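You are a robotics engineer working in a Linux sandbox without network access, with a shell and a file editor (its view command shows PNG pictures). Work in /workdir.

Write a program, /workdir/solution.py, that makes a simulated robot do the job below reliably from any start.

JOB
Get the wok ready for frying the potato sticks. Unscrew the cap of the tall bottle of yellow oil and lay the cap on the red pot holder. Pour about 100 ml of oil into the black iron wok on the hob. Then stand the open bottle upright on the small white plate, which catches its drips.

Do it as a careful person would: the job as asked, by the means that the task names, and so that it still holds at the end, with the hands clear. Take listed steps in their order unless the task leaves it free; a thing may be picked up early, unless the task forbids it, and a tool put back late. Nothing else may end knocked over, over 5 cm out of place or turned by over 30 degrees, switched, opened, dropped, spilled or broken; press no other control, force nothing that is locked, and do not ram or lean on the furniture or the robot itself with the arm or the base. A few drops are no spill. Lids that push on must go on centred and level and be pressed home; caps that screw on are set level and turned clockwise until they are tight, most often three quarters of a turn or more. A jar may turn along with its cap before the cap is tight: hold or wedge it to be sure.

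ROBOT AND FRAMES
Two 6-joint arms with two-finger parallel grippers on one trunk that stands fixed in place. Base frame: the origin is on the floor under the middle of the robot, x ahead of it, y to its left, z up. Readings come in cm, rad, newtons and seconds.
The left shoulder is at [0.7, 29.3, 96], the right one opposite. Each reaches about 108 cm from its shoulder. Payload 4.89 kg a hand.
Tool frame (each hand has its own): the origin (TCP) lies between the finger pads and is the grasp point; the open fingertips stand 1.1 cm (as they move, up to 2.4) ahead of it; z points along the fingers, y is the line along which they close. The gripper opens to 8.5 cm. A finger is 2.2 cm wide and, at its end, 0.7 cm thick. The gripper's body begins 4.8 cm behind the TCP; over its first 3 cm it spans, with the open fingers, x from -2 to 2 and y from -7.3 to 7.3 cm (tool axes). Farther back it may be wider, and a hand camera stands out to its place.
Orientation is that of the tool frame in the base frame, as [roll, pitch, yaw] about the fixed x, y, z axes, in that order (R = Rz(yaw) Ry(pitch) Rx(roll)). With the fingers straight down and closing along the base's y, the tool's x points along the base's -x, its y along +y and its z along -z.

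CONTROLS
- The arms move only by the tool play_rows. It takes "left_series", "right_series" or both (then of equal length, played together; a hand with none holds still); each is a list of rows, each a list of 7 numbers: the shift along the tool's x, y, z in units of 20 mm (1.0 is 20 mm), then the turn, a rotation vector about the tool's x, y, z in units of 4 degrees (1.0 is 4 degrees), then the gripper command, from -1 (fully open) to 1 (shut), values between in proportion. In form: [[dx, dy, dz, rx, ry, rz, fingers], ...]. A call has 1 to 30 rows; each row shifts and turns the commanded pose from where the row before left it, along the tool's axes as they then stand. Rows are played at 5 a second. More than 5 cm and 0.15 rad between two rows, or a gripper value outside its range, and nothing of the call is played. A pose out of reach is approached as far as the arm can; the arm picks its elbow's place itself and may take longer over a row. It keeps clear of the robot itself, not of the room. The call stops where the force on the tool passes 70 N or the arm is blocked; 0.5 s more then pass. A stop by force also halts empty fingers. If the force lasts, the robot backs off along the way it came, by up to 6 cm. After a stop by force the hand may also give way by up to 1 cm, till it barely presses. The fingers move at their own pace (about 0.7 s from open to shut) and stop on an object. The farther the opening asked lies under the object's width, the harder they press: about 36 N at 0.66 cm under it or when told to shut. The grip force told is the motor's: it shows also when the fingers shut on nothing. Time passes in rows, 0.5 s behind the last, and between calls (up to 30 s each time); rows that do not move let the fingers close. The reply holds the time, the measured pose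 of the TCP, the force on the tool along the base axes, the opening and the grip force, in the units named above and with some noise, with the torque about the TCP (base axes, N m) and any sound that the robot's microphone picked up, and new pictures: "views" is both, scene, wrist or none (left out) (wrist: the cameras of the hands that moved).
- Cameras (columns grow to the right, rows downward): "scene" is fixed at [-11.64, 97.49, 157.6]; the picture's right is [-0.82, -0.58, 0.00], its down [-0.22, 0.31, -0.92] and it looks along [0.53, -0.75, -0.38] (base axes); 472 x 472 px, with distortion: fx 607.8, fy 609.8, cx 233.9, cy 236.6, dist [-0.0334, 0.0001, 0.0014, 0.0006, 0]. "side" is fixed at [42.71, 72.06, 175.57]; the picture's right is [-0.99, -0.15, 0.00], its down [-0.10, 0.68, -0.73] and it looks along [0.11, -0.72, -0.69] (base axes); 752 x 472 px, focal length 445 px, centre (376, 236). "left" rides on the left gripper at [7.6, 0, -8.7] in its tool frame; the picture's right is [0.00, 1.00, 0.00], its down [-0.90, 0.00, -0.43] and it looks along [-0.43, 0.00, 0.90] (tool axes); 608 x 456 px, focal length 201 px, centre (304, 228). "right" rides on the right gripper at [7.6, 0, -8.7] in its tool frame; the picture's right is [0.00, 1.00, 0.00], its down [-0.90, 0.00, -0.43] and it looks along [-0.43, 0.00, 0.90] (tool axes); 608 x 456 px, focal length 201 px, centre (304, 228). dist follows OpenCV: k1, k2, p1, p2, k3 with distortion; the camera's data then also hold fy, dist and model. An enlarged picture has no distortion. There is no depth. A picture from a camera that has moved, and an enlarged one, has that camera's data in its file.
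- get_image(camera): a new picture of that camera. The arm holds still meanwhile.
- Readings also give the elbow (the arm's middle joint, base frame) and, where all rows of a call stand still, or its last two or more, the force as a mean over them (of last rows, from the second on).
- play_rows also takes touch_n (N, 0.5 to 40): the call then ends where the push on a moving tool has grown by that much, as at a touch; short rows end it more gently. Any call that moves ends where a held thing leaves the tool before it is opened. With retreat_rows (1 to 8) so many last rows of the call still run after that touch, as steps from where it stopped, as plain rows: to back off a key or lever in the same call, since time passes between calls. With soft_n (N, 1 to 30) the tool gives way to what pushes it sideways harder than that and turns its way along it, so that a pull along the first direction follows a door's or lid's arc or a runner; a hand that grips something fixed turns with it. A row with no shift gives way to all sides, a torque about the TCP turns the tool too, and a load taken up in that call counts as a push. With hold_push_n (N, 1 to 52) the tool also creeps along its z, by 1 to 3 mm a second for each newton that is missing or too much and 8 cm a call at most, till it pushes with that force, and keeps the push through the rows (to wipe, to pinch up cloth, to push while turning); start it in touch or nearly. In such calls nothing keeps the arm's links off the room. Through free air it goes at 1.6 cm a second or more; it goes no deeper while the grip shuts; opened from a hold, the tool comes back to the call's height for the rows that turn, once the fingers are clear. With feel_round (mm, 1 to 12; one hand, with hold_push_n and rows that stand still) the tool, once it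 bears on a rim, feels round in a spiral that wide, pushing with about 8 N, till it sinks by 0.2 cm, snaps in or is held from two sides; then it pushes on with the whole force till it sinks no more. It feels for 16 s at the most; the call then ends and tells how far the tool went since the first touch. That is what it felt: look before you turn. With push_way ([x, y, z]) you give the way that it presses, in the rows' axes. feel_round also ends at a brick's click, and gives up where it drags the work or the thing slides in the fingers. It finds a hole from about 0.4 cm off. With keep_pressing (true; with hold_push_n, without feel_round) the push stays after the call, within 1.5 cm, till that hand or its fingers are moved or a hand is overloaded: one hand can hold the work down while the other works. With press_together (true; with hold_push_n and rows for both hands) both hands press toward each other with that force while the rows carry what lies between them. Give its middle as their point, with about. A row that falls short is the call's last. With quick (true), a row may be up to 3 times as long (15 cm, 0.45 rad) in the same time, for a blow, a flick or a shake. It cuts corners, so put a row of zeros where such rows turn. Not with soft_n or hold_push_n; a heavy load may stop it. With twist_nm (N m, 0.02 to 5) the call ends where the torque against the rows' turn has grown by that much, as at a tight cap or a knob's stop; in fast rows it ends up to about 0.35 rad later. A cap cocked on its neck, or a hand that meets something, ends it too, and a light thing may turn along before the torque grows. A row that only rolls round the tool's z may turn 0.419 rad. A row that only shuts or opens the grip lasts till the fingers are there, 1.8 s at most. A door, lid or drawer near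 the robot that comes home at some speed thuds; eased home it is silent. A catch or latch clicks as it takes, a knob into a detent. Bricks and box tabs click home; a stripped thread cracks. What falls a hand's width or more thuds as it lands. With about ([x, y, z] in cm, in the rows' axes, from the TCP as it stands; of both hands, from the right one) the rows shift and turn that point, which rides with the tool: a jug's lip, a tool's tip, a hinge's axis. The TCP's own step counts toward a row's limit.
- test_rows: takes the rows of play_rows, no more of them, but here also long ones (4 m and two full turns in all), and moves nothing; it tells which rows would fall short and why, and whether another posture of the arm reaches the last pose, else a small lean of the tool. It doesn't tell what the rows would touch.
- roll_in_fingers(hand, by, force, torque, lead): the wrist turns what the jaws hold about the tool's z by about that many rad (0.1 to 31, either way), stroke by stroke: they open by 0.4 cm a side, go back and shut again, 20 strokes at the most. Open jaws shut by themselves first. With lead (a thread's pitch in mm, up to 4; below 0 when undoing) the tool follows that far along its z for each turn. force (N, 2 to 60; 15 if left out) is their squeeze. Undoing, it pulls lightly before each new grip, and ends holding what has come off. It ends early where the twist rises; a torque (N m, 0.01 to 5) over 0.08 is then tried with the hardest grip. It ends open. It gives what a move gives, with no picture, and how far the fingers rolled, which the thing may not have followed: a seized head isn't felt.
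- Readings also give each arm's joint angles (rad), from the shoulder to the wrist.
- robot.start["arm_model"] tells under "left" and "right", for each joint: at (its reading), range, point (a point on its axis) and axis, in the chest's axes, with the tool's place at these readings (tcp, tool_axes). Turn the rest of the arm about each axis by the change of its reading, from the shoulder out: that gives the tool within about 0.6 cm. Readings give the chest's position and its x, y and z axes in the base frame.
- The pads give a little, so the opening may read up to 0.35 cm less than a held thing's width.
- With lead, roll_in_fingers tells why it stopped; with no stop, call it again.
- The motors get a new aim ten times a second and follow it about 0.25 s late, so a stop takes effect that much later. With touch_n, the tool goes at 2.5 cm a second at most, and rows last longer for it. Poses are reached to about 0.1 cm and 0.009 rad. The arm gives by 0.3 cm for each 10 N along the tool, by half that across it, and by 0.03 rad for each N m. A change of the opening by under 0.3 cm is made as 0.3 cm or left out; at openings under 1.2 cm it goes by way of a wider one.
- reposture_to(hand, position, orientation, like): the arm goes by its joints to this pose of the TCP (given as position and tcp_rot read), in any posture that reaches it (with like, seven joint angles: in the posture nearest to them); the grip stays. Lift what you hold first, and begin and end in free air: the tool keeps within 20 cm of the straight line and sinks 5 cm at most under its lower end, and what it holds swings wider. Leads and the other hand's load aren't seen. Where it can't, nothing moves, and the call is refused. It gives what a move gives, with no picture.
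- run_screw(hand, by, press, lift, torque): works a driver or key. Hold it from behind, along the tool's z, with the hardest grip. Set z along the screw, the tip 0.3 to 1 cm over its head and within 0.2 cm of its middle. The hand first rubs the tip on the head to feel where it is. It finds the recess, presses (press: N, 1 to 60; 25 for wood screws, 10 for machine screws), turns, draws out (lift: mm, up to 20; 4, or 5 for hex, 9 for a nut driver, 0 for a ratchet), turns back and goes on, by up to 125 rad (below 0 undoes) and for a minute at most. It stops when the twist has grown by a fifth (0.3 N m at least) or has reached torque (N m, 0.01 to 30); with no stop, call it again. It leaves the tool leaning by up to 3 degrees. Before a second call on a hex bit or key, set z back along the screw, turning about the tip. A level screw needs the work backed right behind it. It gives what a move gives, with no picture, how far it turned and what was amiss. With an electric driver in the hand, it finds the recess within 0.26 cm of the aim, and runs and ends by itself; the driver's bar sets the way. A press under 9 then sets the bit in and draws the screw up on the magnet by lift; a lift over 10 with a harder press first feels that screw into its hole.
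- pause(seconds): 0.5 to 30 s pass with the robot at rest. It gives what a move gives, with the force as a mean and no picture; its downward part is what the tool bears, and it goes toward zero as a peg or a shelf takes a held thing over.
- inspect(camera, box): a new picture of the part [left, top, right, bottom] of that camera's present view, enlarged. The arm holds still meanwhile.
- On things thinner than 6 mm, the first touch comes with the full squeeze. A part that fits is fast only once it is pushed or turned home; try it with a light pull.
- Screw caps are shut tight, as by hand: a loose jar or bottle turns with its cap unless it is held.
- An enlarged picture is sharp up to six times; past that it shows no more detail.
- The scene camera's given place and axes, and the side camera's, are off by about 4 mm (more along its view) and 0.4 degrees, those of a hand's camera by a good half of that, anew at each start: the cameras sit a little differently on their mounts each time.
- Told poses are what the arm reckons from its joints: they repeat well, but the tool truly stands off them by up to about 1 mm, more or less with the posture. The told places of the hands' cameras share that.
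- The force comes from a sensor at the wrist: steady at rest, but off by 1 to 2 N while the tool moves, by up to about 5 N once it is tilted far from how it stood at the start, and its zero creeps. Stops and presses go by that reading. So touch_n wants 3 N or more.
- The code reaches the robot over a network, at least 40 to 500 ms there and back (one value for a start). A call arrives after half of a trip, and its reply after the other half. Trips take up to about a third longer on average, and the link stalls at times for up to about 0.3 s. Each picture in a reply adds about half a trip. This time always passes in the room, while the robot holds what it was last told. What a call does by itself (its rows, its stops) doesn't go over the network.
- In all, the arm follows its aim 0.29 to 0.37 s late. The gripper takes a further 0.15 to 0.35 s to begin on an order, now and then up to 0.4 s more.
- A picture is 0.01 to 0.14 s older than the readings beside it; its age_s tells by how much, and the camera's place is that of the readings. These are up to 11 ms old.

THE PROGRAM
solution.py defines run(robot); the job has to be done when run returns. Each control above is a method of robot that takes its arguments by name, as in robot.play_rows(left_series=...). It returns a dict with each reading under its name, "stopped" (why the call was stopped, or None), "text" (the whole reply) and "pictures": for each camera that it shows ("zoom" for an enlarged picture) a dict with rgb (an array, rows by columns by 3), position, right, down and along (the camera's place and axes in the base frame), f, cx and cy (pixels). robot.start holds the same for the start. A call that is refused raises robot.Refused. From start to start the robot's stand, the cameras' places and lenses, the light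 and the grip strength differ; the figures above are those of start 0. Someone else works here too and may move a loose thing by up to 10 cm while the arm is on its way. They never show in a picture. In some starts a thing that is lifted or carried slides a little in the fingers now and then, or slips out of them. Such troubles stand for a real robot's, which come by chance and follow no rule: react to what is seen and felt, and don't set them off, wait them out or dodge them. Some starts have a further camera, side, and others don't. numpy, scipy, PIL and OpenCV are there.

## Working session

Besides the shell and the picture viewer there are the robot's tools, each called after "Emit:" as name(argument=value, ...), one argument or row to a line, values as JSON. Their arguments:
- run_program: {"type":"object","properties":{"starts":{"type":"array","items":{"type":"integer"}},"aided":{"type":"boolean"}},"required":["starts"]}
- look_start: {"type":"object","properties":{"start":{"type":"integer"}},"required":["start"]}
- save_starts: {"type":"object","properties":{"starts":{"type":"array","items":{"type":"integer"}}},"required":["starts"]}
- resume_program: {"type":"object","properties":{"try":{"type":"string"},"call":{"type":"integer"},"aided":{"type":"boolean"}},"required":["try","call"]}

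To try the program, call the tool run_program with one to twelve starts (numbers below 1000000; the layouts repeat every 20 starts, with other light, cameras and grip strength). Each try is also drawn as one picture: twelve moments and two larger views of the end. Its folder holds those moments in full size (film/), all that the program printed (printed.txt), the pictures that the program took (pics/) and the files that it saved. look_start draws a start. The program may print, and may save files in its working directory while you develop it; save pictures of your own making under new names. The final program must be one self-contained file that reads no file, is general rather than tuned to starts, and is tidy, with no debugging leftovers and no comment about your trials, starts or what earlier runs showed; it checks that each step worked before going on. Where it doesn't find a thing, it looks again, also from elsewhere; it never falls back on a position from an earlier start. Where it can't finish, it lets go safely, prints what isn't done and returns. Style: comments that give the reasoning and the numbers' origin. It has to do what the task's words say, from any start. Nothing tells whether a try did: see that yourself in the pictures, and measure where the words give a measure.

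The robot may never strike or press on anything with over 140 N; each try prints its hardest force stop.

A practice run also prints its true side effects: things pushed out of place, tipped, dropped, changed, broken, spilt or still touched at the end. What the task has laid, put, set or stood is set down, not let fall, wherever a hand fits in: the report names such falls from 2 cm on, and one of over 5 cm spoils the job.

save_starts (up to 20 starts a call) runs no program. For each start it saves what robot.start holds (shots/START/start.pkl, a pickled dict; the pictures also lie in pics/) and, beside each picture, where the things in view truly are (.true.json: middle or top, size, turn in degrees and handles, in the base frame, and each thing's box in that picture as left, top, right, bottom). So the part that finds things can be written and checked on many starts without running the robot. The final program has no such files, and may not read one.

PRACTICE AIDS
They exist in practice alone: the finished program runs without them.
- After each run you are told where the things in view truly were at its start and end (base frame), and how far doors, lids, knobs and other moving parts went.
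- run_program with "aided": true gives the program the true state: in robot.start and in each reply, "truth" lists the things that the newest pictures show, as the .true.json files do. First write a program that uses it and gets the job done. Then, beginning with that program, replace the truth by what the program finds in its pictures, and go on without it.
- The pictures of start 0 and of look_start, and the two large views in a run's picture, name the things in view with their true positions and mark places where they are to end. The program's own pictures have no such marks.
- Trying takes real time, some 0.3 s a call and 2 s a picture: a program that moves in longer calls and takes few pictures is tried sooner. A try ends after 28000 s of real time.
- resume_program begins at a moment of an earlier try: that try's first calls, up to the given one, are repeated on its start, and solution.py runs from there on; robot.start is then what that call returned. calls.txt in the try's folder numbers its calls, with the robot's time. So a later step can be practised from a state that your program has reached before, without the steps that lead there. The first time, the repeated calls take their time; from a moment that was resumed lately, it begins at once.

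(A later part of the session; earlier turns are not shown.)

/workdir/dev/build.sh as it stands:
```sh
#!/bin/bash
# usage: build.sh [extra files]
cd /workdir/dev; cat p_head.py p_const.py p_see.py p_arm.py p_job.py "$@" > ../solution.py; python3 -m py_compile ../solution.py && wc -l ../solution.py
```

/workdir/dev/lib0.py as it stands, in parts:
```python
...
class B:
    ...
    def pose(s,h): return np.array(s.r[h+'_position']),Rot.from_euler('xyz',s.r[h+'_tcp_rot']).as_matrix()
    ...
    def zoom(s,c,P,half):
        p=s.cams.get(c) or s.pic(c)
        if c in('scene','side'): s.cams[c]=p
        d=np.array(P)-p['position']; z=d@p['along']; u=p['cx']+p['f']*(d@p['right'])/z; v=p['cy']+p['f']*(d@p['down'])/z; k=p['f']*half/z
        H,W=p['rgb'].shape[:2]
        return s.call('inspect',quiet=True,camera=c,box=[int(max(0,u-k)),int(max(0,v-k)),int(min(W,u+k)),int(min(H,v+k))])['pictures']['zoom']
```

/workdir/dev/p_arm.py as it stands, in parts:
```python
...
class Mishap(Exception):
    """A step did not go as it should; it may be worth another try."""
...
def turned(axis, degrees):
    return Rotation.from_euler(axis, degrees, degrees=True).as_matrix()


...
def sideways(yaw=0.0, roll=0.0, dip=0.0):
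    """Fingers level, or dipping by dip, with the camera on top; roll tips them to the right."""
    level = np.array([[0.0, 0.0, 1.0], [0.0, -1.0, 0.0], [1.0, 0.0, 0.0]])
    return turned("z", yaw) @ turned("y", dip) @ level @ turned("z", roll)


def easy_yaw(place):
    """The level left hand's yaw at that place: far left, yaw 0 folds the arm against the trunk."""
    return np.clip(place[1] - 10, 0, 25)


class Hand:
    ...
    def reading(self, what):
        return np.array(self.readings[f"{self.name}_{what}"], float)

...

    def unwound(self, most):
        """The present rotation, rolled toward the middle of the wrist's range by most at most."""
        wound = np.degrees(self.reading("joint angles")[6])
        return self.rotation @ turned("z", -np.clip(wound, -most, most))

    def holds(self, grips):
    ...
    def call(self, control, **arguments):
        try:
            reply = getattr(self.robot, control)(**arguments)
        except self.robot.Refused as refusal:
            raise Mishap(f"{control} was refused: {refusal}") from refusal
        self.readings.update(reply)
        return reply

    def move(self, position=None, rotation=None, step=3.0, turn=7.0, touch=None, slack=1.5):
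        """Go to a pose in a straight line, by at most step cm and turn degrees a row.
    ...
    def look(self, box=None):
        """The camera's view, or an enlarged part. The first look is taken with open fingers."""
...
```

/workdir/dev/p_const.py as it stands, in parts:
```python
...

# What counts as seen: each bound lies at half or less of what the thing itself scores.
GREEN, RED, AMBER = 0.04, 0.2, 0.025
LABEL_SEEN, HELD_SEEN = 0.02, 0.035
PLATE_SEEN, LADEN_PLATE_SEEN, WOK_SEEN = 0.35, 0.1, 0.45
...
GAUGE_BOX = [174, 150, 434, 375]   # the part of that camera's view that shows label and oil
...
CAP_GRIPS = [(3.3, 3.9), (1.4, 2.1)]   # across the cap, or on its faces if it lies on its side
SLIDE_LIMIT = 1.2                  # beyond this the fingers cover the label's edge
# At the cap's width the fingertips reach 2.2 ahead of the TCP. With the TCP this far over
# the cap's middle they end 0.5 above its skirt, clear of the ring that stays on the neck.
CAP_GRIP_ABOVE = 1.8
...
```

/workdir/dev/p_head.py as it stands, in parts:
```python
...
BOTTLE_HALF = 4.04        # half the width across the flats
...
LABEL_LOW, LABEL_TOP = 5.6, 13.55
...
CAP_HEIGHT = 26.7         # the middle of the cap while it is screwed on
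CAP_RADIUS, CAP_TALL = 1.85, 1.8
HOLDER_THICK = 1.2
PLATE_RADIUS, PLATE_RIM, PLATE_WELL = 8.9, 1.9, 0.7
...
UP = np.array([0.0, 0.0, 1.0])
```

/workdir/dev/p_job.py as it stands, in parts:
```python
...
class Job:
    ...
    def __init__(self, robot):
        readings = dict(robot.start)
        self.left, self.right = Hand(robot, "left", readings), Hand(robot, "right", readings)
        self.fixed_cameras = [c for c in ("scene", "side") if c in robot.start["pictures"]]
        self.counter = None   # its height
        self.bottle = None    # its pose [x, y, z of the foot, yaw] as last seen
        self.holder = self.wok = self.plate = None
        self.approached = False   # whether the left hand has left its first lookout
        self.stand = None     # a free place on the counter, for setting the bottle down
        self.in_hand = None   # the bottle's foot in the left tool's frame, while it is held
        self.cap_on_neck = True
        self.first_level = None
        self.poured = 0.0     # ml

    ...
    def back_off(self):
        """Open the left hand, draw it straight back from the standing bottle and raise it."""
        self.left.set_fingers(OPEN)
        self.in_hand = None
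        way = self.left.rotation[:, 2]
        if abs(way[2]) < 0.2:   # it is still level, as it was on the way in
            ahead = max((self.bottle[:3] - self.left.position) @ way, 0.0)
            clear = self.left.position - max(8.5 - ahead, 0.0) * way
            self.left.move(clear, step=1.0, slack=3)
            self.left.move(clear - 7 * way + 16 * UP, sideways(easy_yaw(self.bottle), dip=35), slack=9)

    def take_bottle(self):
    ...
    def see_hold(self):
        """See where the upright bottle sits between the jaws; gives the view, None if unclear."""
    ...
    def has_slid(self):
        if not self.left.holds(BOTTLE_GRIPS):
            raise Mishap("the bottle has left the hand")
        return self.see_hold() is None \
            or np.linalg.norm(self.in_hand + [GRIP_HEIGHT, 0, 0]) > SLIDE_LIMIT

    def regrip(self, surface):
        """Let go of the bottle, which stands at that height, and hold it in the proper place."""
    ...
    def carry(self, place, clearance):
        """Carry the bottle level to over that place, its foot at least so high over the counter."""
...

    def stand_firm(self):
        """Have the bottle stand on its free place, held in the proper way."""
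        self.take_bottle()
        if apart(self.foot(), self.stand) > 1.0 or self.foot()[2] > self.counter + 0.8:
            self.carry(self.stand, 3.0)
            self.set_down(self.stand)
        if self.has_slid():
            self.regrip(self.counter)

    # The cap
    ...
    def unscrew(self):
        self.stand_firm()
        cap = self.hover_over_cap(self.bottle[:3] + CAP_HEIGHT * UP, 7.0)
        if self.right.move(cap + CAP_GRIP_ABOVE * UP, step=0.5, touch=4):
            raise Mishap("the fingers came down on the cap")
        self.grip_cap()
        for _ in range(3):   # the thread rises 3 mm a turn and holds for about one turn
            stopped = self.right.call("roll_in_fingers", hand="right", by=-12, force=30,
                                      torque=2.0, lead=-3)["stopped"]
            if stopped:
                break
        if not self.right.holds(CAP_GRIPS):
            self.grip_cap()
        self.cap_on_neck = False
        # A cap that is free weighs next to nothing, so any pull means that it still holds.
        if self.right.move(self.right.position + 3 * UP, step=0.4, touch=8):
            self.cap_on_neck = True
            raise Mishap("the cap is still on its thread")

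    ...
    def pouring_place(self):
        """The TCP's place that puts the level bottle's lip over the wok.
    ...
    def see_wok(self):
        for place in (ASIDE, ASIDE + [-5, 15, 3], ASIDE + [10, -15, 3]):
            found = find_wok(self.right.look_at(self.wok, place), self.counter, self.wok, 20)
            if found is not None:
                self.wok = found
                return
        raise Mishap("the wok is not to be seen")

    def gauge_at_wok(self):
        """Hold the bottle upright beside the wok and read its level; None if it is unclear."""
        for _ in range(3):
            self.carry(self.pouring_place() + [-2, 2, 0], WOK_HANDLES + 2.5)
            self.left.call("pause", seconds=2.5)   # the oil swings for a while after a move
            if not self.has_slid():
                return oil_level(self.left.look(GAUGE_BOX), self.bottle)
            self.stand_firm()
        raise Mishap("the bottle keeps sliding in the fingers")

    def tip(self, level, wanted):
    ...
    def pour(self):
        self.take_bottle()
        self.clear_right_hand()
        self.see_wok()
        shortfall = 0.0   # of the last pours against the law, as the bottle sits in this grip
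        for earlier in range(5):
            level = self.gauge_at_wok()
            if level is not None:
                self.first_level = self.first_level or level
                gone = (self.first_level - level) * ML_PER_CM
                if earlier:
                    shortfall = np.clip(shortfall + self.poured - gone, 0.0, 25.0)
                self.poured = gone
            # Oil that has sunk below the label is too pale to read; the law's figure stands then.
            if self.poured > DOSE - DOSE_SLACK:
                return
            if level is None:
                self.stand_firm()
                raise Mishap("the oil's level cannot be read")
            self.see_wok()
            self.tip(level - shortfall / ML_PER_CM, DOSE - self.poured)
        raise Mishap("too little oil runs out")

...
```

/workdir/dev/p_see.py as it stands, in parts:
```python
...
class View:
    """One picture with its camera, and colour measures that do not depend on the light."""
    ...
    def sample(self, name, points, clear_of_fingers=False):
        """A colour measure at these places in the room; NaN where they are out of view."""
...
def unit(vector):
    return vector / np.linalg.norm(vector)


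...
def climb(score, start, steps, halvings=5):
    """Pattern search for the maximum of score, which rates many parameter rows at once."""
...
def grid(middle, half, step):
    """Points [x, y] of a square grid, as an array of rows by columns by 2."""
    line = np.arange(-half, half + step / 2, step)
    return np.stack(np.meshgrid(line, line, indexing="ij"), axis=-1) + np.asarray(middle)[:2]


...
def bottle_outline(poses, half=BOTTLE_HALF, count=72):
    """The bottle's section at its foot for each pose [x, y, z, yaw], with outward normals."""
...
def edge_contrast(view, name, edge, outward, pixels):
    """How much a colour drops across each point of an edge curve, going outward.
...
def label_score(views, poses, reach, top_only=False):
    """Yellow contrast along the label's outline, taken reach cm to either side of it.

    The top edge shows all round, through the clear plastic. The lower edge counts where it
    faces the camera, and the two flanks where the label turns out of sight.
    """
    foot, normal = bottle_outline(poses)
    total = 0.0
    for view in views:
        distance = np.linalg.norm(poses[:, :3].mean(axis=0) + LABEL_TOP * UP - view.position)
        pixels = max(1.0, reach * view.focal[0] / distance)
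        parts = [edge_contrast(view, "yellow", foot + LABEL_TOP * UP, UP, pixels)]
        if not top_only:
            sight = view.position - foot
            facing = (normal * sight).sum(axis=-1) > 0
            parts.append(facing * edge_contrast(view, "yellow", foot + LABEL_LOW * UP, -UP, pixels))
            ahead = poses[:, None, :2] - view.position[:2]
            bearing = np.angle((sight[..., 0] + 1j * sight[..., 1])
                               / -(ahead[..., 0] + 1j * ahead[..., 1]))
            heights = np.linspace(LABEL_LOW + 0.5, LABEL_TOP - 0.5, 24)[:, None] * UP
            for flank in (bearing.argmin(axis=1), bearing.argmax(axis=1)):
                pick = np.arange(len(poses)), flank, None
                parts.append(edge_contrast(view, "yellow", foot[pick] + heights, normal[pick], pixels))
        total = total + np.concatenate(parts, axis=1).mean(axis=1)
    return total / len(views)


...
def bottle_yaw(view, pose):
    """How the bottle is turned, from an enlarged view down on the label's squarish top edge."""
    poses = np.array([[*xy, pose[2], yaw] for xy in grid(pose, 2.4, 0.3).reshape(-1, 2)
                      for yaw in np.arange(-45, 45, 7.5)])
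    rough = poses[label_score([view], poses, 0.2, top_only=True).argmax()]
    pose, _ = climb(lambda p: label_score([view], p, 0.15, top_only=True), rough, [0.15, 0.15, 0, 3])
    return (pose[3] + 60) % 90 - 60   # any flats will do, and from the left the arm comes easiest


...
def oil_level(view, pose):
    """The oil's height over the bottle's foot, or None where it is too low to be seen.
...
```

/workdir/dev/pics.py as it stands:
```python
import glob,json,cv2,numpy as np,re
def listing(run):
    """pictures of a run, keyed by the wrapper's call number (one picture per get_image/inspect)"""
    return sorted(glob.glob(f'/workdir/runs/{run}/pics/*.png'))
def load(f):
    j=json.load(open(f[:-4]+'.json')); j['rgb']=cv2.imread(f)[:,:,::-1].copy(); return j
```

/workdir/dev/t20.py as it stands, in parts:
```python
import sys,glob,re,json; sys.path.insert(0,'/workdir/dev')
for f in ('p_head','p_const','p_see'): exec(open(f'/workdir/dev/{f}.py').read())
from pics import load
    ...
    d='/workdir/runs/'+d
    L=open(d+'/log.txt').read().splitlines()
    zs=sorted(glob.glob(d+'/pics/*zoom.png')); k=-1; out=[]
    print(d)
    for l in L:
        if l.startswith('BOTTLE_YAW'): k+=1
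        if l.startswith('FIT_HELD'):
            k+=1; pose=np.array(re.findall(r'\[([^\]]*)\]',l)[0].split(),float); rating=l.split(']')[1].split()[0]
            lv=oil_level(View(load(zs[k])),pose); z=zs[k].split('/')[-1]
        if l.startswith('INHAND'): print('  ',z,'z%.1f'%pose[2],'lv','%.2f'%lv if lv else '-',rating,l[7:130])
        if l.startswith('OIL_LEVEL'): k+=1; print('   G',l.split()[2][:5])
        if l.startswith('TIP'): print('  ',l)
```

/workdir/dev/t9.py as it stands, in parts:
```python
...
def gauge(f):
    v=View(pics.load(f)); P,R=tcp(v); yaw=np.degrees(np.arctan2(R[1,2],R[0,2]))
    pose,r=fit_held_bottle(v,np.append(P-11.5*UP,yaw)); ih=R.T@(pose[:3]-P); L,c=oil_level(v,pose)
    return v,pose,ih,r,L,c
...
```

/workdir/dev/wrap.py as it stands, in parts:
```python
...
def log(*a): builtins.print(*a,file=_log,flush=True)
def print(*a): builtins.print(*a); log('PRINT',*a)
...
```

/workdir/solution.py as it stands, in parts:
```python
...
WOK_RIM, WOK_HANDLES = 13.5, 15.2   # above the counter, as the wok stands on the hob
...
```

```bash
cd /workdir && cat > dev/t21.py <<'EOF'
import sys,glob,re,json; sys.path.insert(0,'/workdir/dev')
for f in ('p_head','p_const','p_see'): exec(open(f'/workdir/dev/{f}.py').read())
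from pics import load
np.set_printoptions(precision=2,suppress=True,linewidth=220,sign=' ',floatmode='fixed')
def top_edge(P):
    """P rows: x,y,z (foot if upright), yaw, lean(deg; + = top away from the camera), about the label top's middle"""
    foot,_=bottle_outline(P[:,:4]); way=np.stack([np.cos(np.radians(P[:,3])),np.sin(np.radians(P[:,3])),0*P[:,3]],-1)[:,None]
    off=foot-P[:,None,:3]; a=(off*way).sum(-1,keepdims=True); t=np.radians(P[:,4])[:,None,None]
    return foot+LABEL_TOP*UP-a*np.sin(t)*UP+a*(np.cos(t)-1)*way
def fit(view,pose):
    def score(reach):
        def f(P):
            d=np.linalg.norm(P[:,:3].mean(0)+LABEL_TOP*UP-view.position); px=max(1,reach*view.focal[0]/d)
            return edge_contrast(view,'yellow',top_edge(P),UP,px).mean(1)
        return f
    best=[]
    for lean in np.arange(-12,12.1,3):
        p,r=climb(score(0.2),np.append(pose,lean),[0.2,0.2,0.2,0,0],3); best.append((r,p))
    p=max(best,key=lambda b:b[0])[1]
    p,r=climb(score(0.15),p,[0.1,0.1,0.1,2,2],3)
    p,r2=climb(score(0.08),p,[0.05,0.05,0.05,1,1],4)
    return p,r,r2
def level(view,p):
    way=np.array([np.cos(np.radians(p[3])),np.sin(np.radians(p[3])),0]); t=np.radians(p[4])
    axis=UP*np.cos(t)+way*np.sin(t); foot=p[:3]+LABEL_TOP*(UP-axis)
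    wall,normal=(a[0] for a in bottle_outline(p[None,:4],BOTTLE_HALF-0.15,240))
    away=unit((p[:3]-view.position)*[1,1,0]); wall=wall[normal@away>0.8]-p[:3]+foot
    heights=np.arange(LABEL_LOW,18.0,0.02)
    amber=np.nan_to_num(view.sample('amber',wall+heights[:,None,None]*axis)).mean(axis=1)
    return float(heights[np.cumsum(amber-AMBER).argmax()])
for d in sys.argv[1:]:
    d='/workdir/runs/'+d
    L=open(d+'/log.txt').read().splitlines()
    zs=sorted(glob.glob(d+'/pics/*zoom.png')); k=-1; out=[]
    print(d)
    for l in L:
        if l.startswith('BOTTLE_YAW'): k+=1
        if l.startswith('FIT_HELD'):
            k+=1; pose=np.array(re.findall(r'\[([^\]]*)\]',l)[0].split(),float); rating=l.split(']')[1].split()[0]
            v=View(load(zs[k])); lv=oil_level(v,pose); z=zs[k].split('/')[-1]
            p,r,r2=fit(v,pose); lv2=level(v,p)
        if l.startswith('INHAND'): print('  ',z[:3],'z%.0f'%pose[2],'lv','%.2f'%lv if lv else '-','-> %.2f lean %.1f'%(lv2,p[4]),'r %.3f %.3f'%(r,r2),(p[:3]-pose[:3]),l[7:27],l.split('tilt')[1][:3] if 'tilt' in l else '')
        if l.startswith('OIL_LEVEL'): k+=1
        if l.startswith('TIP'): print('  ',l)
EOF
time python3 dev/t21.py 018_start536 018_start637 018_start738 018_start839 017_start23 017_start24 017_start31
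```

```text
/workdir/runs/018_start536
   018 z90 lv 9.60 -> 9.54 lean -1.2 r 0.145 0.136 [ 0.16 -0.13 -0.11] [-0.01 -0.11  0.  ]  
   020 z93 lv 9.62 -> 9.58 lean -0.6 r 0.150 0.142 [ 0.05 -0.09 -0.02] [-0.08 -0.05  0.13]  
   024 z90 lv 9.62 -> 9.56 lean -1.1 r 0.143 0.131 [ 0.10 -0.12 -0.07] [-0.05 -0.06  0.1 ]  
   025 z90 lv 9.60 -> 9.56 lean -1.0 r 0.143 0.131 [ 0.09 -0.10 -0.06] [-0.05 -0.05  0.1 ]  
   060 z93 lv 9.62 -> 9.54 lean -1.2 r 0.141 0.134 [ 0.11 -0.11 -0.06] [-0.05 -0.07  0.03]  
   066 z107 lv 9.64 -> 9.58 lean -1.1 r 0.141 0.138 [ 0.07 -0.09 -0.04] [-0.1  -0.07  0.13]  
   TIP 9.66 100.0
   087 z107 lv 7.62 -> 7.44 lean -1.6 r 0.133 0.128 [ 0.14 -0.06 -0.12] [-0.11 -0.02 -0.01]  
   093 z107 lv 7.72 -> 7.46 lean -2.0 r 0.142 0.135 [ 0.21 -0.11 -0.14] [-0.47 -0.23 -0.16]  
   097 z96 lv 7.82 -> 7.54 lean -2.5 r 0.151 0.143 [ 0.23  0.01 -0.19] [-0.46  0.01 -0.17]  
   101 z90 lv 7.84 -> 7.62 lean -2.1 r 0.158 0.151 [ 0.18  0.11 -0.19] [-0.45 -0.04 -0.16]  
/workdir/runs/018_start637
   019 z90 lv 11.22 -> 11.18 lean -1.5 r 0.160 0.143 [ 0.14  0.03 -0.09] [-0.14  0.03  0.02]  
   021 z93 lv 11.24 -> 11.20 lean -1.6 r 0.157 0.150 [ 0.13  0.01 -0.08] [-0.15  0.01  0.06]  
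   025 z90 lv 11.24 -> 11.18 lean -1.8 r 0.144 0.139 [ 0.14 -0.01 -0.08] [-0.14  0.    0.05]  
   026 z90 lv 11.24 -> 11.18 lean -1.8 r 0.143 0.139 [ 0.14 -0.01 -0.09] [-0.14  0.    0.04]  
   089 z93 lv 11.24 -> 11.20 lean -1.8 r 0.146 0.141 [ 0.12  0.01 -0.07] [-0.14  0.05 -0.01]  
   094 z107 lv 11.24 -> 11.26 lean -2.4 r 0.132 0.134 [ 0.29  0.21 -0.27] [-0.67  0.23 -0.31]  
   TIP 11.24 100.0
   115 z107 lv 9.44 -> 9.22 lean -4.5 r 0.103 0.097 [ 0.44  0.07 -0.44] [-0.91  0.13 -0.37]  
   TIP 9.26 9.1
   131 z107 lv 9.22 -> 9.04 lean -2.5 r 0.100 0.100 [ 0.27  0.11 -0.22] [-0.95  0.05 -0.27]  
   137 z107 lv 9.18 -> 9.02 lean -2.8 r 0.102 0.100 [ 0.19  0.16 -0.23] [-0.9   0.06 -0.41]  
   141 z96 lv 9.18 -> 8.88 lean -4.9 r 0.113 0.102 [ 0.43  0.35 -0.52] [-0.94  0.13 -0.22]  
   144 z91 lv 9.18 -> 8.94 lean -4.6 r 0.117 0.106 [ 0.41  0.32 -0.50] [-0.95  0.09 -0.22]  
/workdir/runs/018_start738
   019 z90 lv 9.08 -> 9.00 lean -1.2 r 0.140 0.131 [ 0.13 -0.09 -0.09] [-0.    0.01 -0.01]  
   021 z93 lv 9.08 -> 9.00 lean -1.0 r 0.148 0.140 [ 0.09 -0.04 -0.05] [-0.06  0.08  0.1 ]  
   025 z90 lv 9.06 -> 8.98 lean -1.2 r 0.141 0.127 [ 0.14 -0.08 -0.10] [-0.05 -0.04  0.02]  
   026 z90 lv 9.06 -> 9.00 lean -1.1 r 0.141 0.128 [ 0.13 -0.08 -0.11] [-0.05 -0.02  0.04]  
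   087 z93 lv 9.06 -> 8.96 lean -1.4 r 0.140 0.130 [ 0.14 -0.08 -0.11] [-0.03 -0.02  0.05]  
   092 z108 lv 9.12 -> 9.02 lean -1.2 r 0.143 0.137 [ 0.11 -0.01 -0.06] [-0.08  0.03  0.11]  
   TIP 9.12 100.0
   112 z107 lv 7.54 -> 7.32 lean -2.2 r 0.124 0.125 [ 0.28  0.13 -0.27] [-0.46  0.23 -0.33]  
   TIP 7.14 20.2
   127 z107 lv 7.32 -> 6.76 lean -4.1 r 0.091 0.087 [ 0.39 -0.03 -0.36] [-0.78  0.03 -0.48]  
   TIP 6.8 8.1
   143 z107 lv 6.94 -> 6.48 lean -4.2 r 0.076 0.078 [ 0.10  0.11 -0.32] [-1.14  0.15 -0.48]  
   145 z107 lv 6.52 -> 6.12 lean 6.5 r 0.080 0.075 [ 1.43 -0.02 -0.29] [-1.35  0.05  0.06]  
   149 z90 lv - -> 5.70 lean 13.8 r 0.082 0.087 [ 2.35 -0.19 -0.31] [-1.61  0.05  0.6 ]  
   150 z90 lv - -> 5.72 lean 13.9 r 0.094 0.086 [ 2.28 -0.23 -0.27] [-1.61 -0.    0.61]  
   153 z90 lv 6.76 -> 6.70 lean -0.4 r 0.145 0.135 [ 0.02 -0.01 -0.01] [ 0.18  0.14 -0.1 ]  
   156 z90 lv 6.70 -> 6.46 lean -1.6 r 0.138 0.128 [ 0.21 -0.12 -0.16] [-0.   -0.02  0.22]  
   158 z93 lv 6.70 -> 6.54 lean -1.1 r 0.142 0.135 [ 0.11 -0.06 -0.08] [-0.05  0.01  0.3 ]  
   163 z108 lv 6.74 -> 6.60 lean -1.0 r 0.140 0.135 [ 0.09 -0.06 -0.06] [-0.05 -0.    0.3 ]  
   169 z108 lv 6.68 -> 6.50 lean -1.2 r 0.137 0.128 [ 0.14 -0.02 -0.09] [-0.08  0.01  0.24]  
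   173 z97 lv 6.74 -> 6.52 lean -1.4 r 0.141 0.134 [ 0.15 -0.01 -0.08] [-0.05 -0.01  0.34]  
   176 z91 lv 6.72 -> 6.50 lean -1.4 r 0.147 0.140 [ 0.16  0.01 -0.10] [-0.04 -0.02  0.35]  
/workdir/runs/018_start839
   019 z90 lv 9.14 -> 9.06 lean -1.2 r 0.151 0.139 [ 0.16  0.00 -0.13] [-0.06 -0.16  0.  ]  
   022 z93 lv 9.14 -> 9.06 lean -1.5 r 0.156 0.146 [ 0.16  0.14 -0.13] [-0.1  -0.03  0.01]  
   026 z90 lv 9.14 -> 9.06 lean -1.5 r 0.140 0.129 [ 0.17  0.02 -0.14] [-0.07 -0.1   0.04]  
   027 z90 lv 9.14 -> 9.06 lean -1.5 r 0.141 0.131 [ 0.16  0.01 -0.12] [-0.06 -0.11  0.04]  
   093 z93 lv 9.16 -> 9.06 lean -1.5 r 0.134 0.127 [ 0.16  0.01 -0.11] [-0.09 -0.13  0.04]  
   098 z107 lv 9.22 -> 9.14 lean -1.2 r 0.139 0.130 [ 0.15  0.10 -0.11] [-0.13 -0.05  0.06]  
   TIP 9.22 100.0
   116 z107 lv 7.76 -> 7.46 lean -3.4 r 0.108 0.109 [ 0.42  0.35 -0.45] [-0.72  0.21 -0.59]  
   TIP 7.28 27.3
   132 z107 lv 7.16 -> 6.68 lean -3.5 r 0.079 0.080 [ 0.40  0.35 -0.42] [-0.87  0.27 -0.77]  
   138 z106 lv 7.36 -> 7.18 lean 6.5 r 0.060 0.052 [ 0.29  0.36  0.23] [-1.89  0.14 -0.68]  
   142 z96 lv 7.38 -> 7.10 lean 8.2 r 0.075 0.067 [ 1.19  0.37 -0.15] [-1.9   0.14 -0.68]  
   146 z91 lv 7.34 -> 7.04 lean 8.0 r 0.079 0.072 [ 1.25  0.37 -0.19] [-1.85  0.16 -0.72]  
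/workdir/runs/017_start23
   018 z90 lv 8.66 -> 8.58 lean -1.0 r 0.160 0.153 [ 0.11 -0.05 -0.08] [-0.01 -0.    0.04]  
   020 z93 lv 8.70 -> 8.62 lean -1.0 r 0.145 0.140 [ 0.08 -0.02 -0.04] [-0.03 -0.04  0.05]  
   024 z90 lv 8.64 -> 8.56 lean -0.9 r 0.140 0.134 [ 0.09 -0.03 -0.08] [-0.02 -0.13  0.14]  
   025 z90 lv 8.62 -> 8.56 lean -0.9 r 0.139 0.133 [ 0.10 -0.06 -0.08] [-0.01 -0.15  0.12]  
   058 z93 lv 8.64 -> 8.60 lean -0.4 r 0.140 0.137 [ 0.03 -0.03 -0.01] [-0.02 -0.    0.21]  
   062 z107 lv 8.80 -> 8.72 lean -1.0 r 0.138 0.132 [ 0.06 -0.02 -0.04] [-0.1  -0.01  0.12]  
   TIP 8.72 100.0
   084 z107 lv 7.04 -> 6.94 lean -0.9 r 0.132 0.127 [ 0.07 -0.02 -0.04] [-0.04 -0.09  0.19]  
   TIP 6.74 15.2
   121 z107 lv 6.84 -> 6.70 lean -1.0 r 0.133 0.124 [ 0.09 -0.02 -0.07] [-0.02 -0.13  0.1 ]  
   130 z107 lv 6.80 -> 6.34 lean -2.5 r 0.139 0.132 [ 0.09  0.01  0.04] [-0.7  -0.08 -0.14]  
   134 z97 lv 7.04 -> 6.74 lean -2.2 r 0.143 0.136 [ 0.24 -0.06 -0.19] [-0.47 -0.22 -0.16]  
   138 z90 lv 7.08 -> 6.86 lean -2.0 r 0.149 0.142 [ 0.24 -0.05 -0.18] [-0.46 -0.11 -0.18]  
/workdir/runs/017_start24
   018 z90 lv 9.40 -> 9.36 lean -1.0 r 0.145 0.131 [ 0.09 -0.05 -0.07] [-0.1   0.05  0.06]  
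   020 z93 lv 9.44 -> 9.38 lean -1.1 r 0.148 0.140 [ 0.09 -0.06 -0.05] [-0.13  0.06  0.06]  
   024 z90 lv 9.40 -> 9.36 lean -1.1 r 0.134 0.122 [ 0.14 -0.13 -0.11] [-0.1  -0.06  0.05]  
   025 z90 lv 9.38 -> 9.34 lean -1.0 r 0.134 0.123 [ 0.14 -0.12 -0.11] [-0.09 -0.06  0.04]  
   058 z93 lv 9.46 -> 9.40 lean -1.2 r 0.139 0.129 [ 0.11 -0.04 -0.09] [-0.06 -0.   -0.04]  
   062 z107 lv 9.42 -> 9.38 lean -1.0 r 0.140 0.132 [ 0.09 -0.07 -0.07] [-0.15 -0.    0.11]  
   TIP 9.46 100.0
   089 z107 lv 7.42 -> 7.24 lean -1.4 r 0.141 0.134 [ 0.11 -0.13 -0.10] [-0.21 -0.01 -0.09]  
   099 z107 lv 7.44 -> 7.20 lean -2.4 r 0.127 0.124 [ 0.26 -0.13 -0.24] [-0.56 -0.14 -0.31]  
   103 z96 lv 7.68 -> 7.46 lean -2.1 r 0.138 0.135 [ 0.23 -0.11 -0.19] [-0.64 -0.02 -0.21]  
   107 z91 lv 7.72 -> 7.54 lean -2.0 r 0.144 0.141 [ 0.23 -0.13 -0.18] [-0.6  -0.03 -0.19]  
/workdir/runs/017_start31
   018 z90 lv 10.78 -> 10.76 lean -0.9 r 0.163 0.156 [ 0.09 -0.28 -0.06] [-0.04 -0.18  0.1 ]  
   020 z93 lv 10.78 -> 10.78 lean -0.6 r 0.172 0.162 [ 0.04 -0.23 -0.03] [-0.05 -0.14  0.19]  
   024 z90 lv 10.80 -> 10.76 lean -0.9 r 0.146 0.137 [ 0.06 -0.23 -0.03] [-0.07 -0.09  0.15]  
   025 z90 lv 10.80 -> 10.76 lean -0.8 r 0.145 0.137 [ 0.06 -0.24 -0.02] [-0.07 -0.1   0.15]  
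   059 z93 lv 10.82 -> 10.80 lean -0.9 r 0.140 0.133 [ 0.08 -0.26 -0.05] [-0.05 -0.09  0.06]  
   063 z107 lv 10.90 -> 10.90 lean -0.9 r 0.142 0.135 [ 0.08 -0.26 -0.05] [-0.05 -0.07  0.05]  
   TIP 10.86 100.0
   085 z107 lv 8.86 -> 8.72 lean -2.0 r 0.138 0.134 [ 0.23 -0.35 -0.19] [-0.25 -0.2  -0.22]  
   094 z107 lv 8.62 -> 8.52 lean -1.2 r 0.138 0.133 [ 0.16 -0.22 -0.09] [-0.37 -0.12  0.05]  
   098 z96 lv 8.84 -> 8.66 lean -2.1 r 0.109 0.112 [ 0.26 -0.29 -0.17] [-0.82 -0.13 -0.3 ]  
   102 z90 lv 8.82 -> 8.68 lean -1.2 r 0.116 0.118 [ 0.11 -0.21 -0.08] [-0.94 -0.1  -0.15]  
real	0m18.875s
user	0m18.114s
sys	0m0.135s
```

```bash
cd /workdir && python3 - <<'EOF'
import re
def sub(path, old, new):
    s=open(path).read(); assert s.count(old)==1,(path,old,s.count(old)); open(path,'w').write(s.replace(old,new))
J='dev/p_job.py'; S='dev/p_see.py'; A='dev/p_arm.py'; C='dev/p_const.py'
sub(J,'''        self.in_hand = None   # the bottle's foot in the left tool's frame, while it is held
''','''        self.in_hand = None   # the bottle's foot in the left tool's frame, while it is held
        self.gripped = None   # the same, as it was when the fingers shut
''')
sub(J,'''            self.in_hand = None
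        return self.in_hand is not None
''','''            self.in_hand = None
        self.gripped = self.in_hand
        return self.in_hand is not None
''')
sub(J,'''    def stand_firm(self):
        """Have the bottle stand on its free place, held in the proper way."""''','''    def stand_firm(self, anew=False):
        """Have the bottle stand on its free place, gripped anew if asked or if it has slid."""''')
sub(J,'''        if self.has_slid():
            self.regrip(self.counter)
''','''        if self.has_slid() or anew:
            self.regrip(self.counter)
''')
sub(J,'''    def gauge_at_wok(self):
        """Hold the bottle upright beside the wok and read its level; None if it is unclear."""
        for _ in range(3):
            self.carry(self.pouring_place() + [-2, 2, 0], WOK_HANDLES + 2.5)
            self.left.call("pause", seconds=2.5)   # the oil swings for a while after a move
            if not self.has_slid():
                return oil_level(self.left.look(GAUGE_BOX), self.bottle)
            self.stand_firm()
        raise Mishap("the bottle keeps sliding in the fingers")
''','''    def gauge(self):
        """Read the oil's level in the upright bottle; None if it is unclear."""
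        # A bottle that has slid at all may lean, and each degree misreads by 5 to 10 ml.
        if self.has_slid() or np.linalg.norm(self.in_hand - self.gripped) > HOLD_NOISE:
            self.stand_firm(anew=True)
        self.left.call("pause", seconds=2.5)   # the oil swings for a while after a move
        view = self.see_hold()
        return None if view is None else oil_level(view, self.bottle)

    def bring_to_wok(self):
        """Hold the bottle upright beside the wok, ready to be tipped."""
        for _ in range(3):
            self.carry(self.pouring_place() + [-2, 2, 0], WOK_HANDLES + 2.5)
            if not self.has_slid():
                return
            self.stand_firm()
        raise Mishap("the bottle keeps sliding in the fingers")
''')
sub(J,'level = self.gauge_at_wok()','level = self.gauge()')
sub(J,'''                self.stand_firm()
                raise Mishap("the oil's level cannot be read")
            self.see_wok()
''','''                self.stand_firm(anew=True)
                raise Mishap("the oil's level cannot be read")
            self.bring_to_wok()
            self.see_wok()   # once more, as it may have been moved meanwhile
''')
sub(J,'''            self.left.move(clear - 7 * way + 16 * UP, sideways(easy_yaw(self.bottle), dip=35), slack=9)
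''','''            looking_down = sideways(easy_yaw(self.bottle), dip=35)
            self.left.move(clear - 7 * way + 16 * UP, looking_down, slack=9)
''')
sub(C,'''SLIDE_LIMIT = 1.2                  # beyond this the fingers cover the label's edge
''','''SLIDE_LIMIT = 1.2                  # beyond this the fingers cover the label's edge
HOLD_NOISE = 0.25                  # two looks at one and the same hold differ by less
''')
sub(C,'''# What counts as seen: each bound lies at half or less of what the thing itself scores.
GREEN, RED, AMBER = 0.04, 0.2, 0.025
''','''# Colour bounds, each between what the thing and what its surroundings measure.
GREEN, RED, AMBER = 0.04, 0.2, 0.025
# What counts as seen: each bound lies at about half or less of what the thing itself scores.
''')
sub(A,'''    def unwound(self, most):
        """The present rotation, rolled toward the middle of the wrist's range by most at most."""
        wound = np.degrees(self.reading("joint angles")[6])
        return self.rotation @ turned("z", -np.clip(wound, -most, most))
''','''    def unwound(self, limit):
        """The present rotation, rolled up to limit toward the middle of the wrist's range."""
        wound = np.degrees(self.reading("joint angles")[6])
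        return self.rotation @ turned("z", -np.clip(wound, -limit, limit))
''')
sub(S,'''                parts.append(edge_contrast(view, "yellow", foot[pick] + heights, normal[pick], pixels))
''','''                line = foot[pick] + heights
                parts.append(edge_contrast(view, "yellow", line, normal[pick], pixels))
''')
sub(S,'''    poses = np.array([[*xy, pose[2], yaw] for xy in grid(pose, 2.4, 0.3).reshape(-1, 2)
                      for yaw in np.arange(-45, 45, 7.5)])
    rough = poses[label_score([view], poses, 0.2, top_only=True).argmax()]
    pose, _ = climb(lambda p: label_score([view], p, 0.15, top_only=True), rough, [0.15, 0.15, 0, 3])
''','''    poses = np.array([[*xy, pose[2], yaw] for xy in grid(pose, 2.4, 0.3).reshape(-1, 2)
                      for yaw in np.arange(-45, 45, 7.5)])
    pose = poses[label_score([view], poses, 0.2, top_only=True).argmax()]
    pose, _ = climb(lambda p: label_score([view], p, 0.15, top_only=True), pose, [0.15, 0.15, 0, 3])
''')
EOF
dev/build.sh && awk 'length>100{print FILENAME": "FNR": "length}' solution.py; python3 - <<'EOF'
import ast,re
src=open('/workdir/solution.py').read(); t=ast.parse(src)
names=set()
for n in ast.walk(t):
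    if isinstance(n,(ast.FunctionDef,ast.ClassDef)): names.add(n.name)
    if isinstance(n,ast.Name) and isinstance(n.ctx,ast.Store): names.add(n.id)
    if isinstance(n,ast.arg): names.add(n.arg)
loads=set(n.id for n in ast.walk(t) if isinstance(n,ast.Name) and isinstance(n.ctx,ast.Load))|set(n.attr for n in ast.walk(t) if isinstance(n,ast.Attribute))
print('never used:',sorted(names-loads))
for f in ast.walk(t):
    if isinstance(f,ast.FunctionDef):
        st={n.id for n in ast.walk(f) if isinstance(n,ast.Name) and isinstance(n.ctx,ast.Store)}|{a.arg for a in f.args.args}
        ld={n.id for n in ast.walk(f) if isinstance(n,ast.Name) and isinstance(n.ctx,ast.Load)}
        u=st-ld-{'_','self'}
        if u: print(f.name,u)
EOF
```

```text
1059 ../solution.py
never used: ['CAP_RADIUS', '_', '__init__', 'run']
```

```bash
cd /workdir && python3 - <<'EOF'
def sub(path, old, new):
    s=open(path).read(); assert s.count(old)==1,(path,old,s.count(old)); open(path,'w').write(s.replace(old,new))
sub('dev/p_const.py','CAP_RADIUS, CAP_TALL = 1.85, 1.8\n','CAP_TALL = 1.8            # and it is 3.7 across\n')
EOF
dev/build.sh wrap.py
```

```text
1108 ../solution.pyTraceback (most recent call last):
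  File "<stdin>", line 3, in <module>
  File "<stdin>", line 2, in sub
AssertionError: ('dev/p_const.py', 'CAP_RADIUS, CAP_TALL = 1.85, 1.8\n', 0)
```

Emit:
run_program(
  starts=[738,839,637,24,22,31],
  aided=true,
)

```text
start 738: the program ran to its end; ended at 290 s after 147 calls; force stops 0; side effects: none; picture: runs/019_start738/film.png
truly, at the start (base frame, cm): sunflower oil bottle middle [65.0, 7.0, 103.6], turned -90.0 degrees; iron wok middle [84.0, -23.5, 100.0], turned 38.0 degrees; side plate middle [61.0, 27.0, 91.0], turned -90.0 degrees; lid middle [65.0, 7.0, 116.7], turned -90.0 degrees
truly, at the end (base frame, cm): sunflower oil bottle middle [60.9, 27.0, 104.3], turned -77.0 degrees; iron wok middle [84.0, -23.5, 100.0], turned 38.0 degrees; side plate middle [61.0, 27.0, 91.0], turned -90.0 degrees; lid middle [55.3, -21.3, 91.9], turned 78.0 degrees; pot holder middle [56.0, -20.0, 90.6], turned 0.0 degrees; potato stick middle [79.0, 17.5, 93.3], turned 58.0 degrees; potato stick middle [81.1, 14.5, 92.9], turned -2.0 degrees; potato stick middle [80.6, 12.7, 92.2], turned -17.0 degrees; potato stick middle [81.9, 16.7, 92.3], turned -23.0 degrees; potato stick middle [81.9, 15.8, 92.0], turned -21.0 degrees; potato stick middle [81.3, 13.6, 91.9], turned -15.0 degrees; scalloped glass bowl middle [82.0, 15.5, 92.6], turned -90.0 degrees; potato stick middle [82.6, 18.2, 92.0], turned -22.0 degrees
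truly, parts that move: top drawer slides from 0 (shut) to 475 (open) mm: 0 at the start, 0 to 0 on the way, 0 at the end; right lid clamp turns from 0 (shut) to 115 (open) degrees: -0 at the start, -0 to -0 on the way, -0 at the end
While laying the cap on the pot holder: stopped in row 16 (right hand): the held thing left the tool; the commanded pose is now the measured one.
While laying the cap on the pot holder: stopped in row 10 (right hand): the held thing left the tool; the commanded pose is now the measured one.
Done: about 97 ml poured.

start 839: the program ran to its end; ended at 238 s after 107 calls; force stops 0; side effects: none; picture: runs/019_start839/film.png
truly, at the start (base frame, cm): sunflower oil bottle middle [65.0, 7.0, 103.6], turned -90.0 degrees; iron wok middle [84.0, -23.5, 100.0], turned 38.0 degrees; side plate middle [61.0, 27.0, 91.0], turned -90.0 degrees; lid middle [65.0, 7.0, 116.7], turned -90.0 degrees
truly, at the end (base frame, cm): sunflower oil bottle middle [60.9, 26.6, 104.3], turned -77.0 degrees; iron wok middle [84.0, -23.5, 100.0], turned 38.0 degrees; side plate middle [61.0, 27.0, 91.0], turned -90.0 degrees; lid middle [55.4, -21.3, 91.9], turned 90.0 degrees; pot holder middle [56.0, -20.1, 90.6], turned 0.0 degrees; potato stick middle [79.0, 17.5, 93.3], turned 58.0 degrees; potato stick middle [81.1, 14.5, 92.9], turned -2.0 degrees; potato stick middle [80.6, 12.7, 92.2], turned -17.0 degrees; potato stick middle [81.9, 16.7, 92.3], turned -23.0 degrees; potato stick middle [81.9, 15.8, 92.0], turned -21.0 degrees; potato stick middle [81.3, 13.6, 91.9], turned -15.0 degrees
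truly, parts that move: top drawer slides from 0 (shut) to 475 (open) mm: 0 at the start, 0 to 0 on the way, 0 at the end; right lid clamp turns from 0 (shut) to 115 (open) degrees: -0 at the start, -0 to -0 on the way, -0 at the end
Done: about 98 ml poured.

start 637: the program ran to its end; ended at 193 s after 97 calls; force stops 0; side effects: none; picture: runs/019_start637/film.png
truly, at the start (base frame, cm): sunflower oil bottle middle [65.0, 7.0, 103.6], turned -90.0 degrees; iron wok middle [84.0, -23.5, 100.0], turned 38.0 degrees; side plate middle [61.0, 27.0, 91.0], turned -90.0 degrees; lid middle [65.0, 7.0, 116.7], turned -90.0 degrees; pot holder middle [56.0, -20.0, 90.6], turned 0.0 degrees
truly, at the end (base frame, cm): sunflower oil bottle middle [61.0, 27.1, 104.3], turned -78.0 degrees; iron wok middle [84.0, -23.5, 100.0], turned 38.0 degrees; side plate middle [61.0, 27.0, 91.0], turned -90.0 degrees; lid middle [55.1, -21.2, 91.9], turned 76.0 degrees; pot holder middle [55.9, -20.0, 90.6], turned 0.0 degrees; potato stick middle [79.0, 17.5, 93.3], turned 58.0 degrees; potato stick middle [81.1, 14.5, 92.9], turned -2.0 degrees; potato stick middle [80.6, 12.7, 92.2], turned -17.0 degrees; potato stick middle [81.9, 16.7, 92.3], turned -23.0 degrees; potato stick middle [81.9, 15.8, 92.0], turned -21.0 degrees
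truly, parts that move: top drawer slides from 0 (shut) to 475 (open) mm: 0 at the start, 0 to 0 on the way, 0 at the end; right lid clamp turns from 0 (shut) to 115 (open) degrees: -0 at the start, -0 to -0 on the way, -0 at the end
Done: about 101 ml poured.

start 24: the program ran to its end; ended at 170 s after 102 calls; force stops 0; side effects: none; picture: runs/019_start24/film.png
truly, at the start (base frame, cm): sunflower oil bottle middle [65.0, 2.0, 103.6], turned -90.0 degrees; iron wok middle [84.0, -28.5, 100.0], turned 38.0 degrees; side plate middle [61.0, 22.0, 91.0], turned -90.0 degrees; lid middle [65.0, 2.0, 116.7], turned -90.0 degrees
truly, at the end (base frame, cm): sunflower oil bottle middle [61.0, 21.9, 104.3], turned -74.0 degrees; iron wok middle [84.0, -28.5, 100.0], turned 38.0 degrees; side plate middle [61.0, 22.0, 91.0], turned -90.0 degrees; lid middle [54.5, -26.2, 91.9], turned 102.0 degrees; pot holder middle [56.0, -25.0, 90.6], turned 0.0 degrees; potato stick middle [79.0, 12.5, 93.3], turned 58.0 degrees; potato stick middle [81.1, 9.5, 92.9], turned -3.0 degrees; potato stick middle [81.9, 11.7, 92.3], turned -23.0 degrees; potato stick middle [80.6, 7.7, 92.2], turned -17.0 degrees
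truly, parts that move: right lid clamp turns from 0 (shut) to 115 (open) degrees: -0 at the start, -0 to -0 on the way, -0 at the end; top drawer slides from 0 (shut) to 475 (open) mm: 0 at the start, 0 to 0 on the way, 0 at the end; second drawer slides from 0 (shut) to 475 (open) mm: 0 at the start, 0 to 0 on the way, 0 at the end; front lid clamp turns from 0 (shut) to 115 (open) degrees: -0 at the start, -0 to -0 on the way, -0 at the end
Done: about 96 ml poured.

start 22: the program ran to its end; ended at 188 s after 100 calls; force stops 0; side effects: none; picture: runs/019_start22/film.png
truly, at the start (base frame, cm): sunflower oil bottle middle [65.0, 7.0, 103.6], turned -90.0 degrees; iron wok middle [84.0, -23.5, 100.0], turned 38.0 degrees; side plate middle [61.0, 27.0, 91.0], turned -90.0 degrees; lid middle [65.0, 7.0, 116.7], turned -90.0 degrees; pot holder middle [56.0, -20.0, 90.6], turned 0.0 degrees
truly, at the end (base frame, cm): sunflower oil bottle middle [60.5, 26.5, 104.3], turned -70.0 degrees; iron wok middle [84.0, -23.5, 100.0], turned 38.0 degrees; side plate middle [61.0, 27.0, 91.0], turned -90.0 degrees; lid middle [55.3, -21.2, 91.9], turned 78.0 degrees; pot holder middle [56.0, -20.0, 90.6], turned 0.0 degrees; potato stick middle [79.0, 17.5, 93.3], turned 58.0 degrees; potato stick middle [81.1, 14.5, 92.9], turned -2.0 degrees; potato stick middle [80.6, 12.7, 92.2], turned -17.0 degrees; potato stick middle [81.9, 16.7, 92.3], turned -23.0 degrees; potato stick middle [81.9, 15.8, 92.0], turned -21.0 degrees
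truly, parts that move: top drawer slides from 0 (shut) to 475 (open) mm: 0 at the start, 0 to 0 on the way, 0 at the end; right lid clamp turns from 0 (shut) to 115 (open) degrees: -0 at the start, -0 to -0 on the way, -0 at the end; front lid clamp turns from 0 (shut) to 115 (open) degrees: -0 at the start, -0 to -0 on the way, -0 at the end
Done: about 95 ml poured.

start 31: the program ran to its end; ended at 177 s after 103 calls; force stops 0; side effects: none; picture: runs/019_start31/film.png
truly, at the start (base frame, cm): sunflower oil bottle middle [65.0, 2.0, 103.6], turned -90.0 degrees; iron wok middle [84.0, -28.5, 100.0], turned 38.0 degrees; side plate middle [61.0, 22.0, 91.0], turned -90.0 degrees; lid middle [65.0, 2.0, 116.7], turned -90.0 degrees; pot holder middle [56.0, -25.0, 90.6], turned 0.0 degrees
truly, at the end (base frame, cm): sunflower oil bottle middle [60.9, 21.9, 104.3], turned -74.0 degrees; iron wok middle [84.0, -28.5, 100.0], turned 38.0 degrees; side plate middle [61.0, 22.0, 91.0], turned -90.0 degrees; lid middle [55.8, -26.3, 91.9], turned 102.0 degrees; pot holder middle [56.0, -25.1, 90.6], turned 0.0 degrees; potato stick middle [79.0, 12.5, 93.3], turned 58.0 degrees; potato stick middle [81.1, 9.5, 92.9], turned -3.0 degrees; potato stick middle [81.9, 11.7, 92.3], turned -23.0 degrees; potato stick middle [80.6, 7.7, 92.2], turned -17.0 degrees
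truly, parts that move: top drawer slides from 0 (shut) to 475 (open) mm: 0 at the start, 0 to 0 on the way, 0 at the end; right lid clamp turns from 0 (shut) to 115 (open) degrees: -0 at the start, -0 to -0 on the way, -0 at the end
Done: about 103 ml poured.
```

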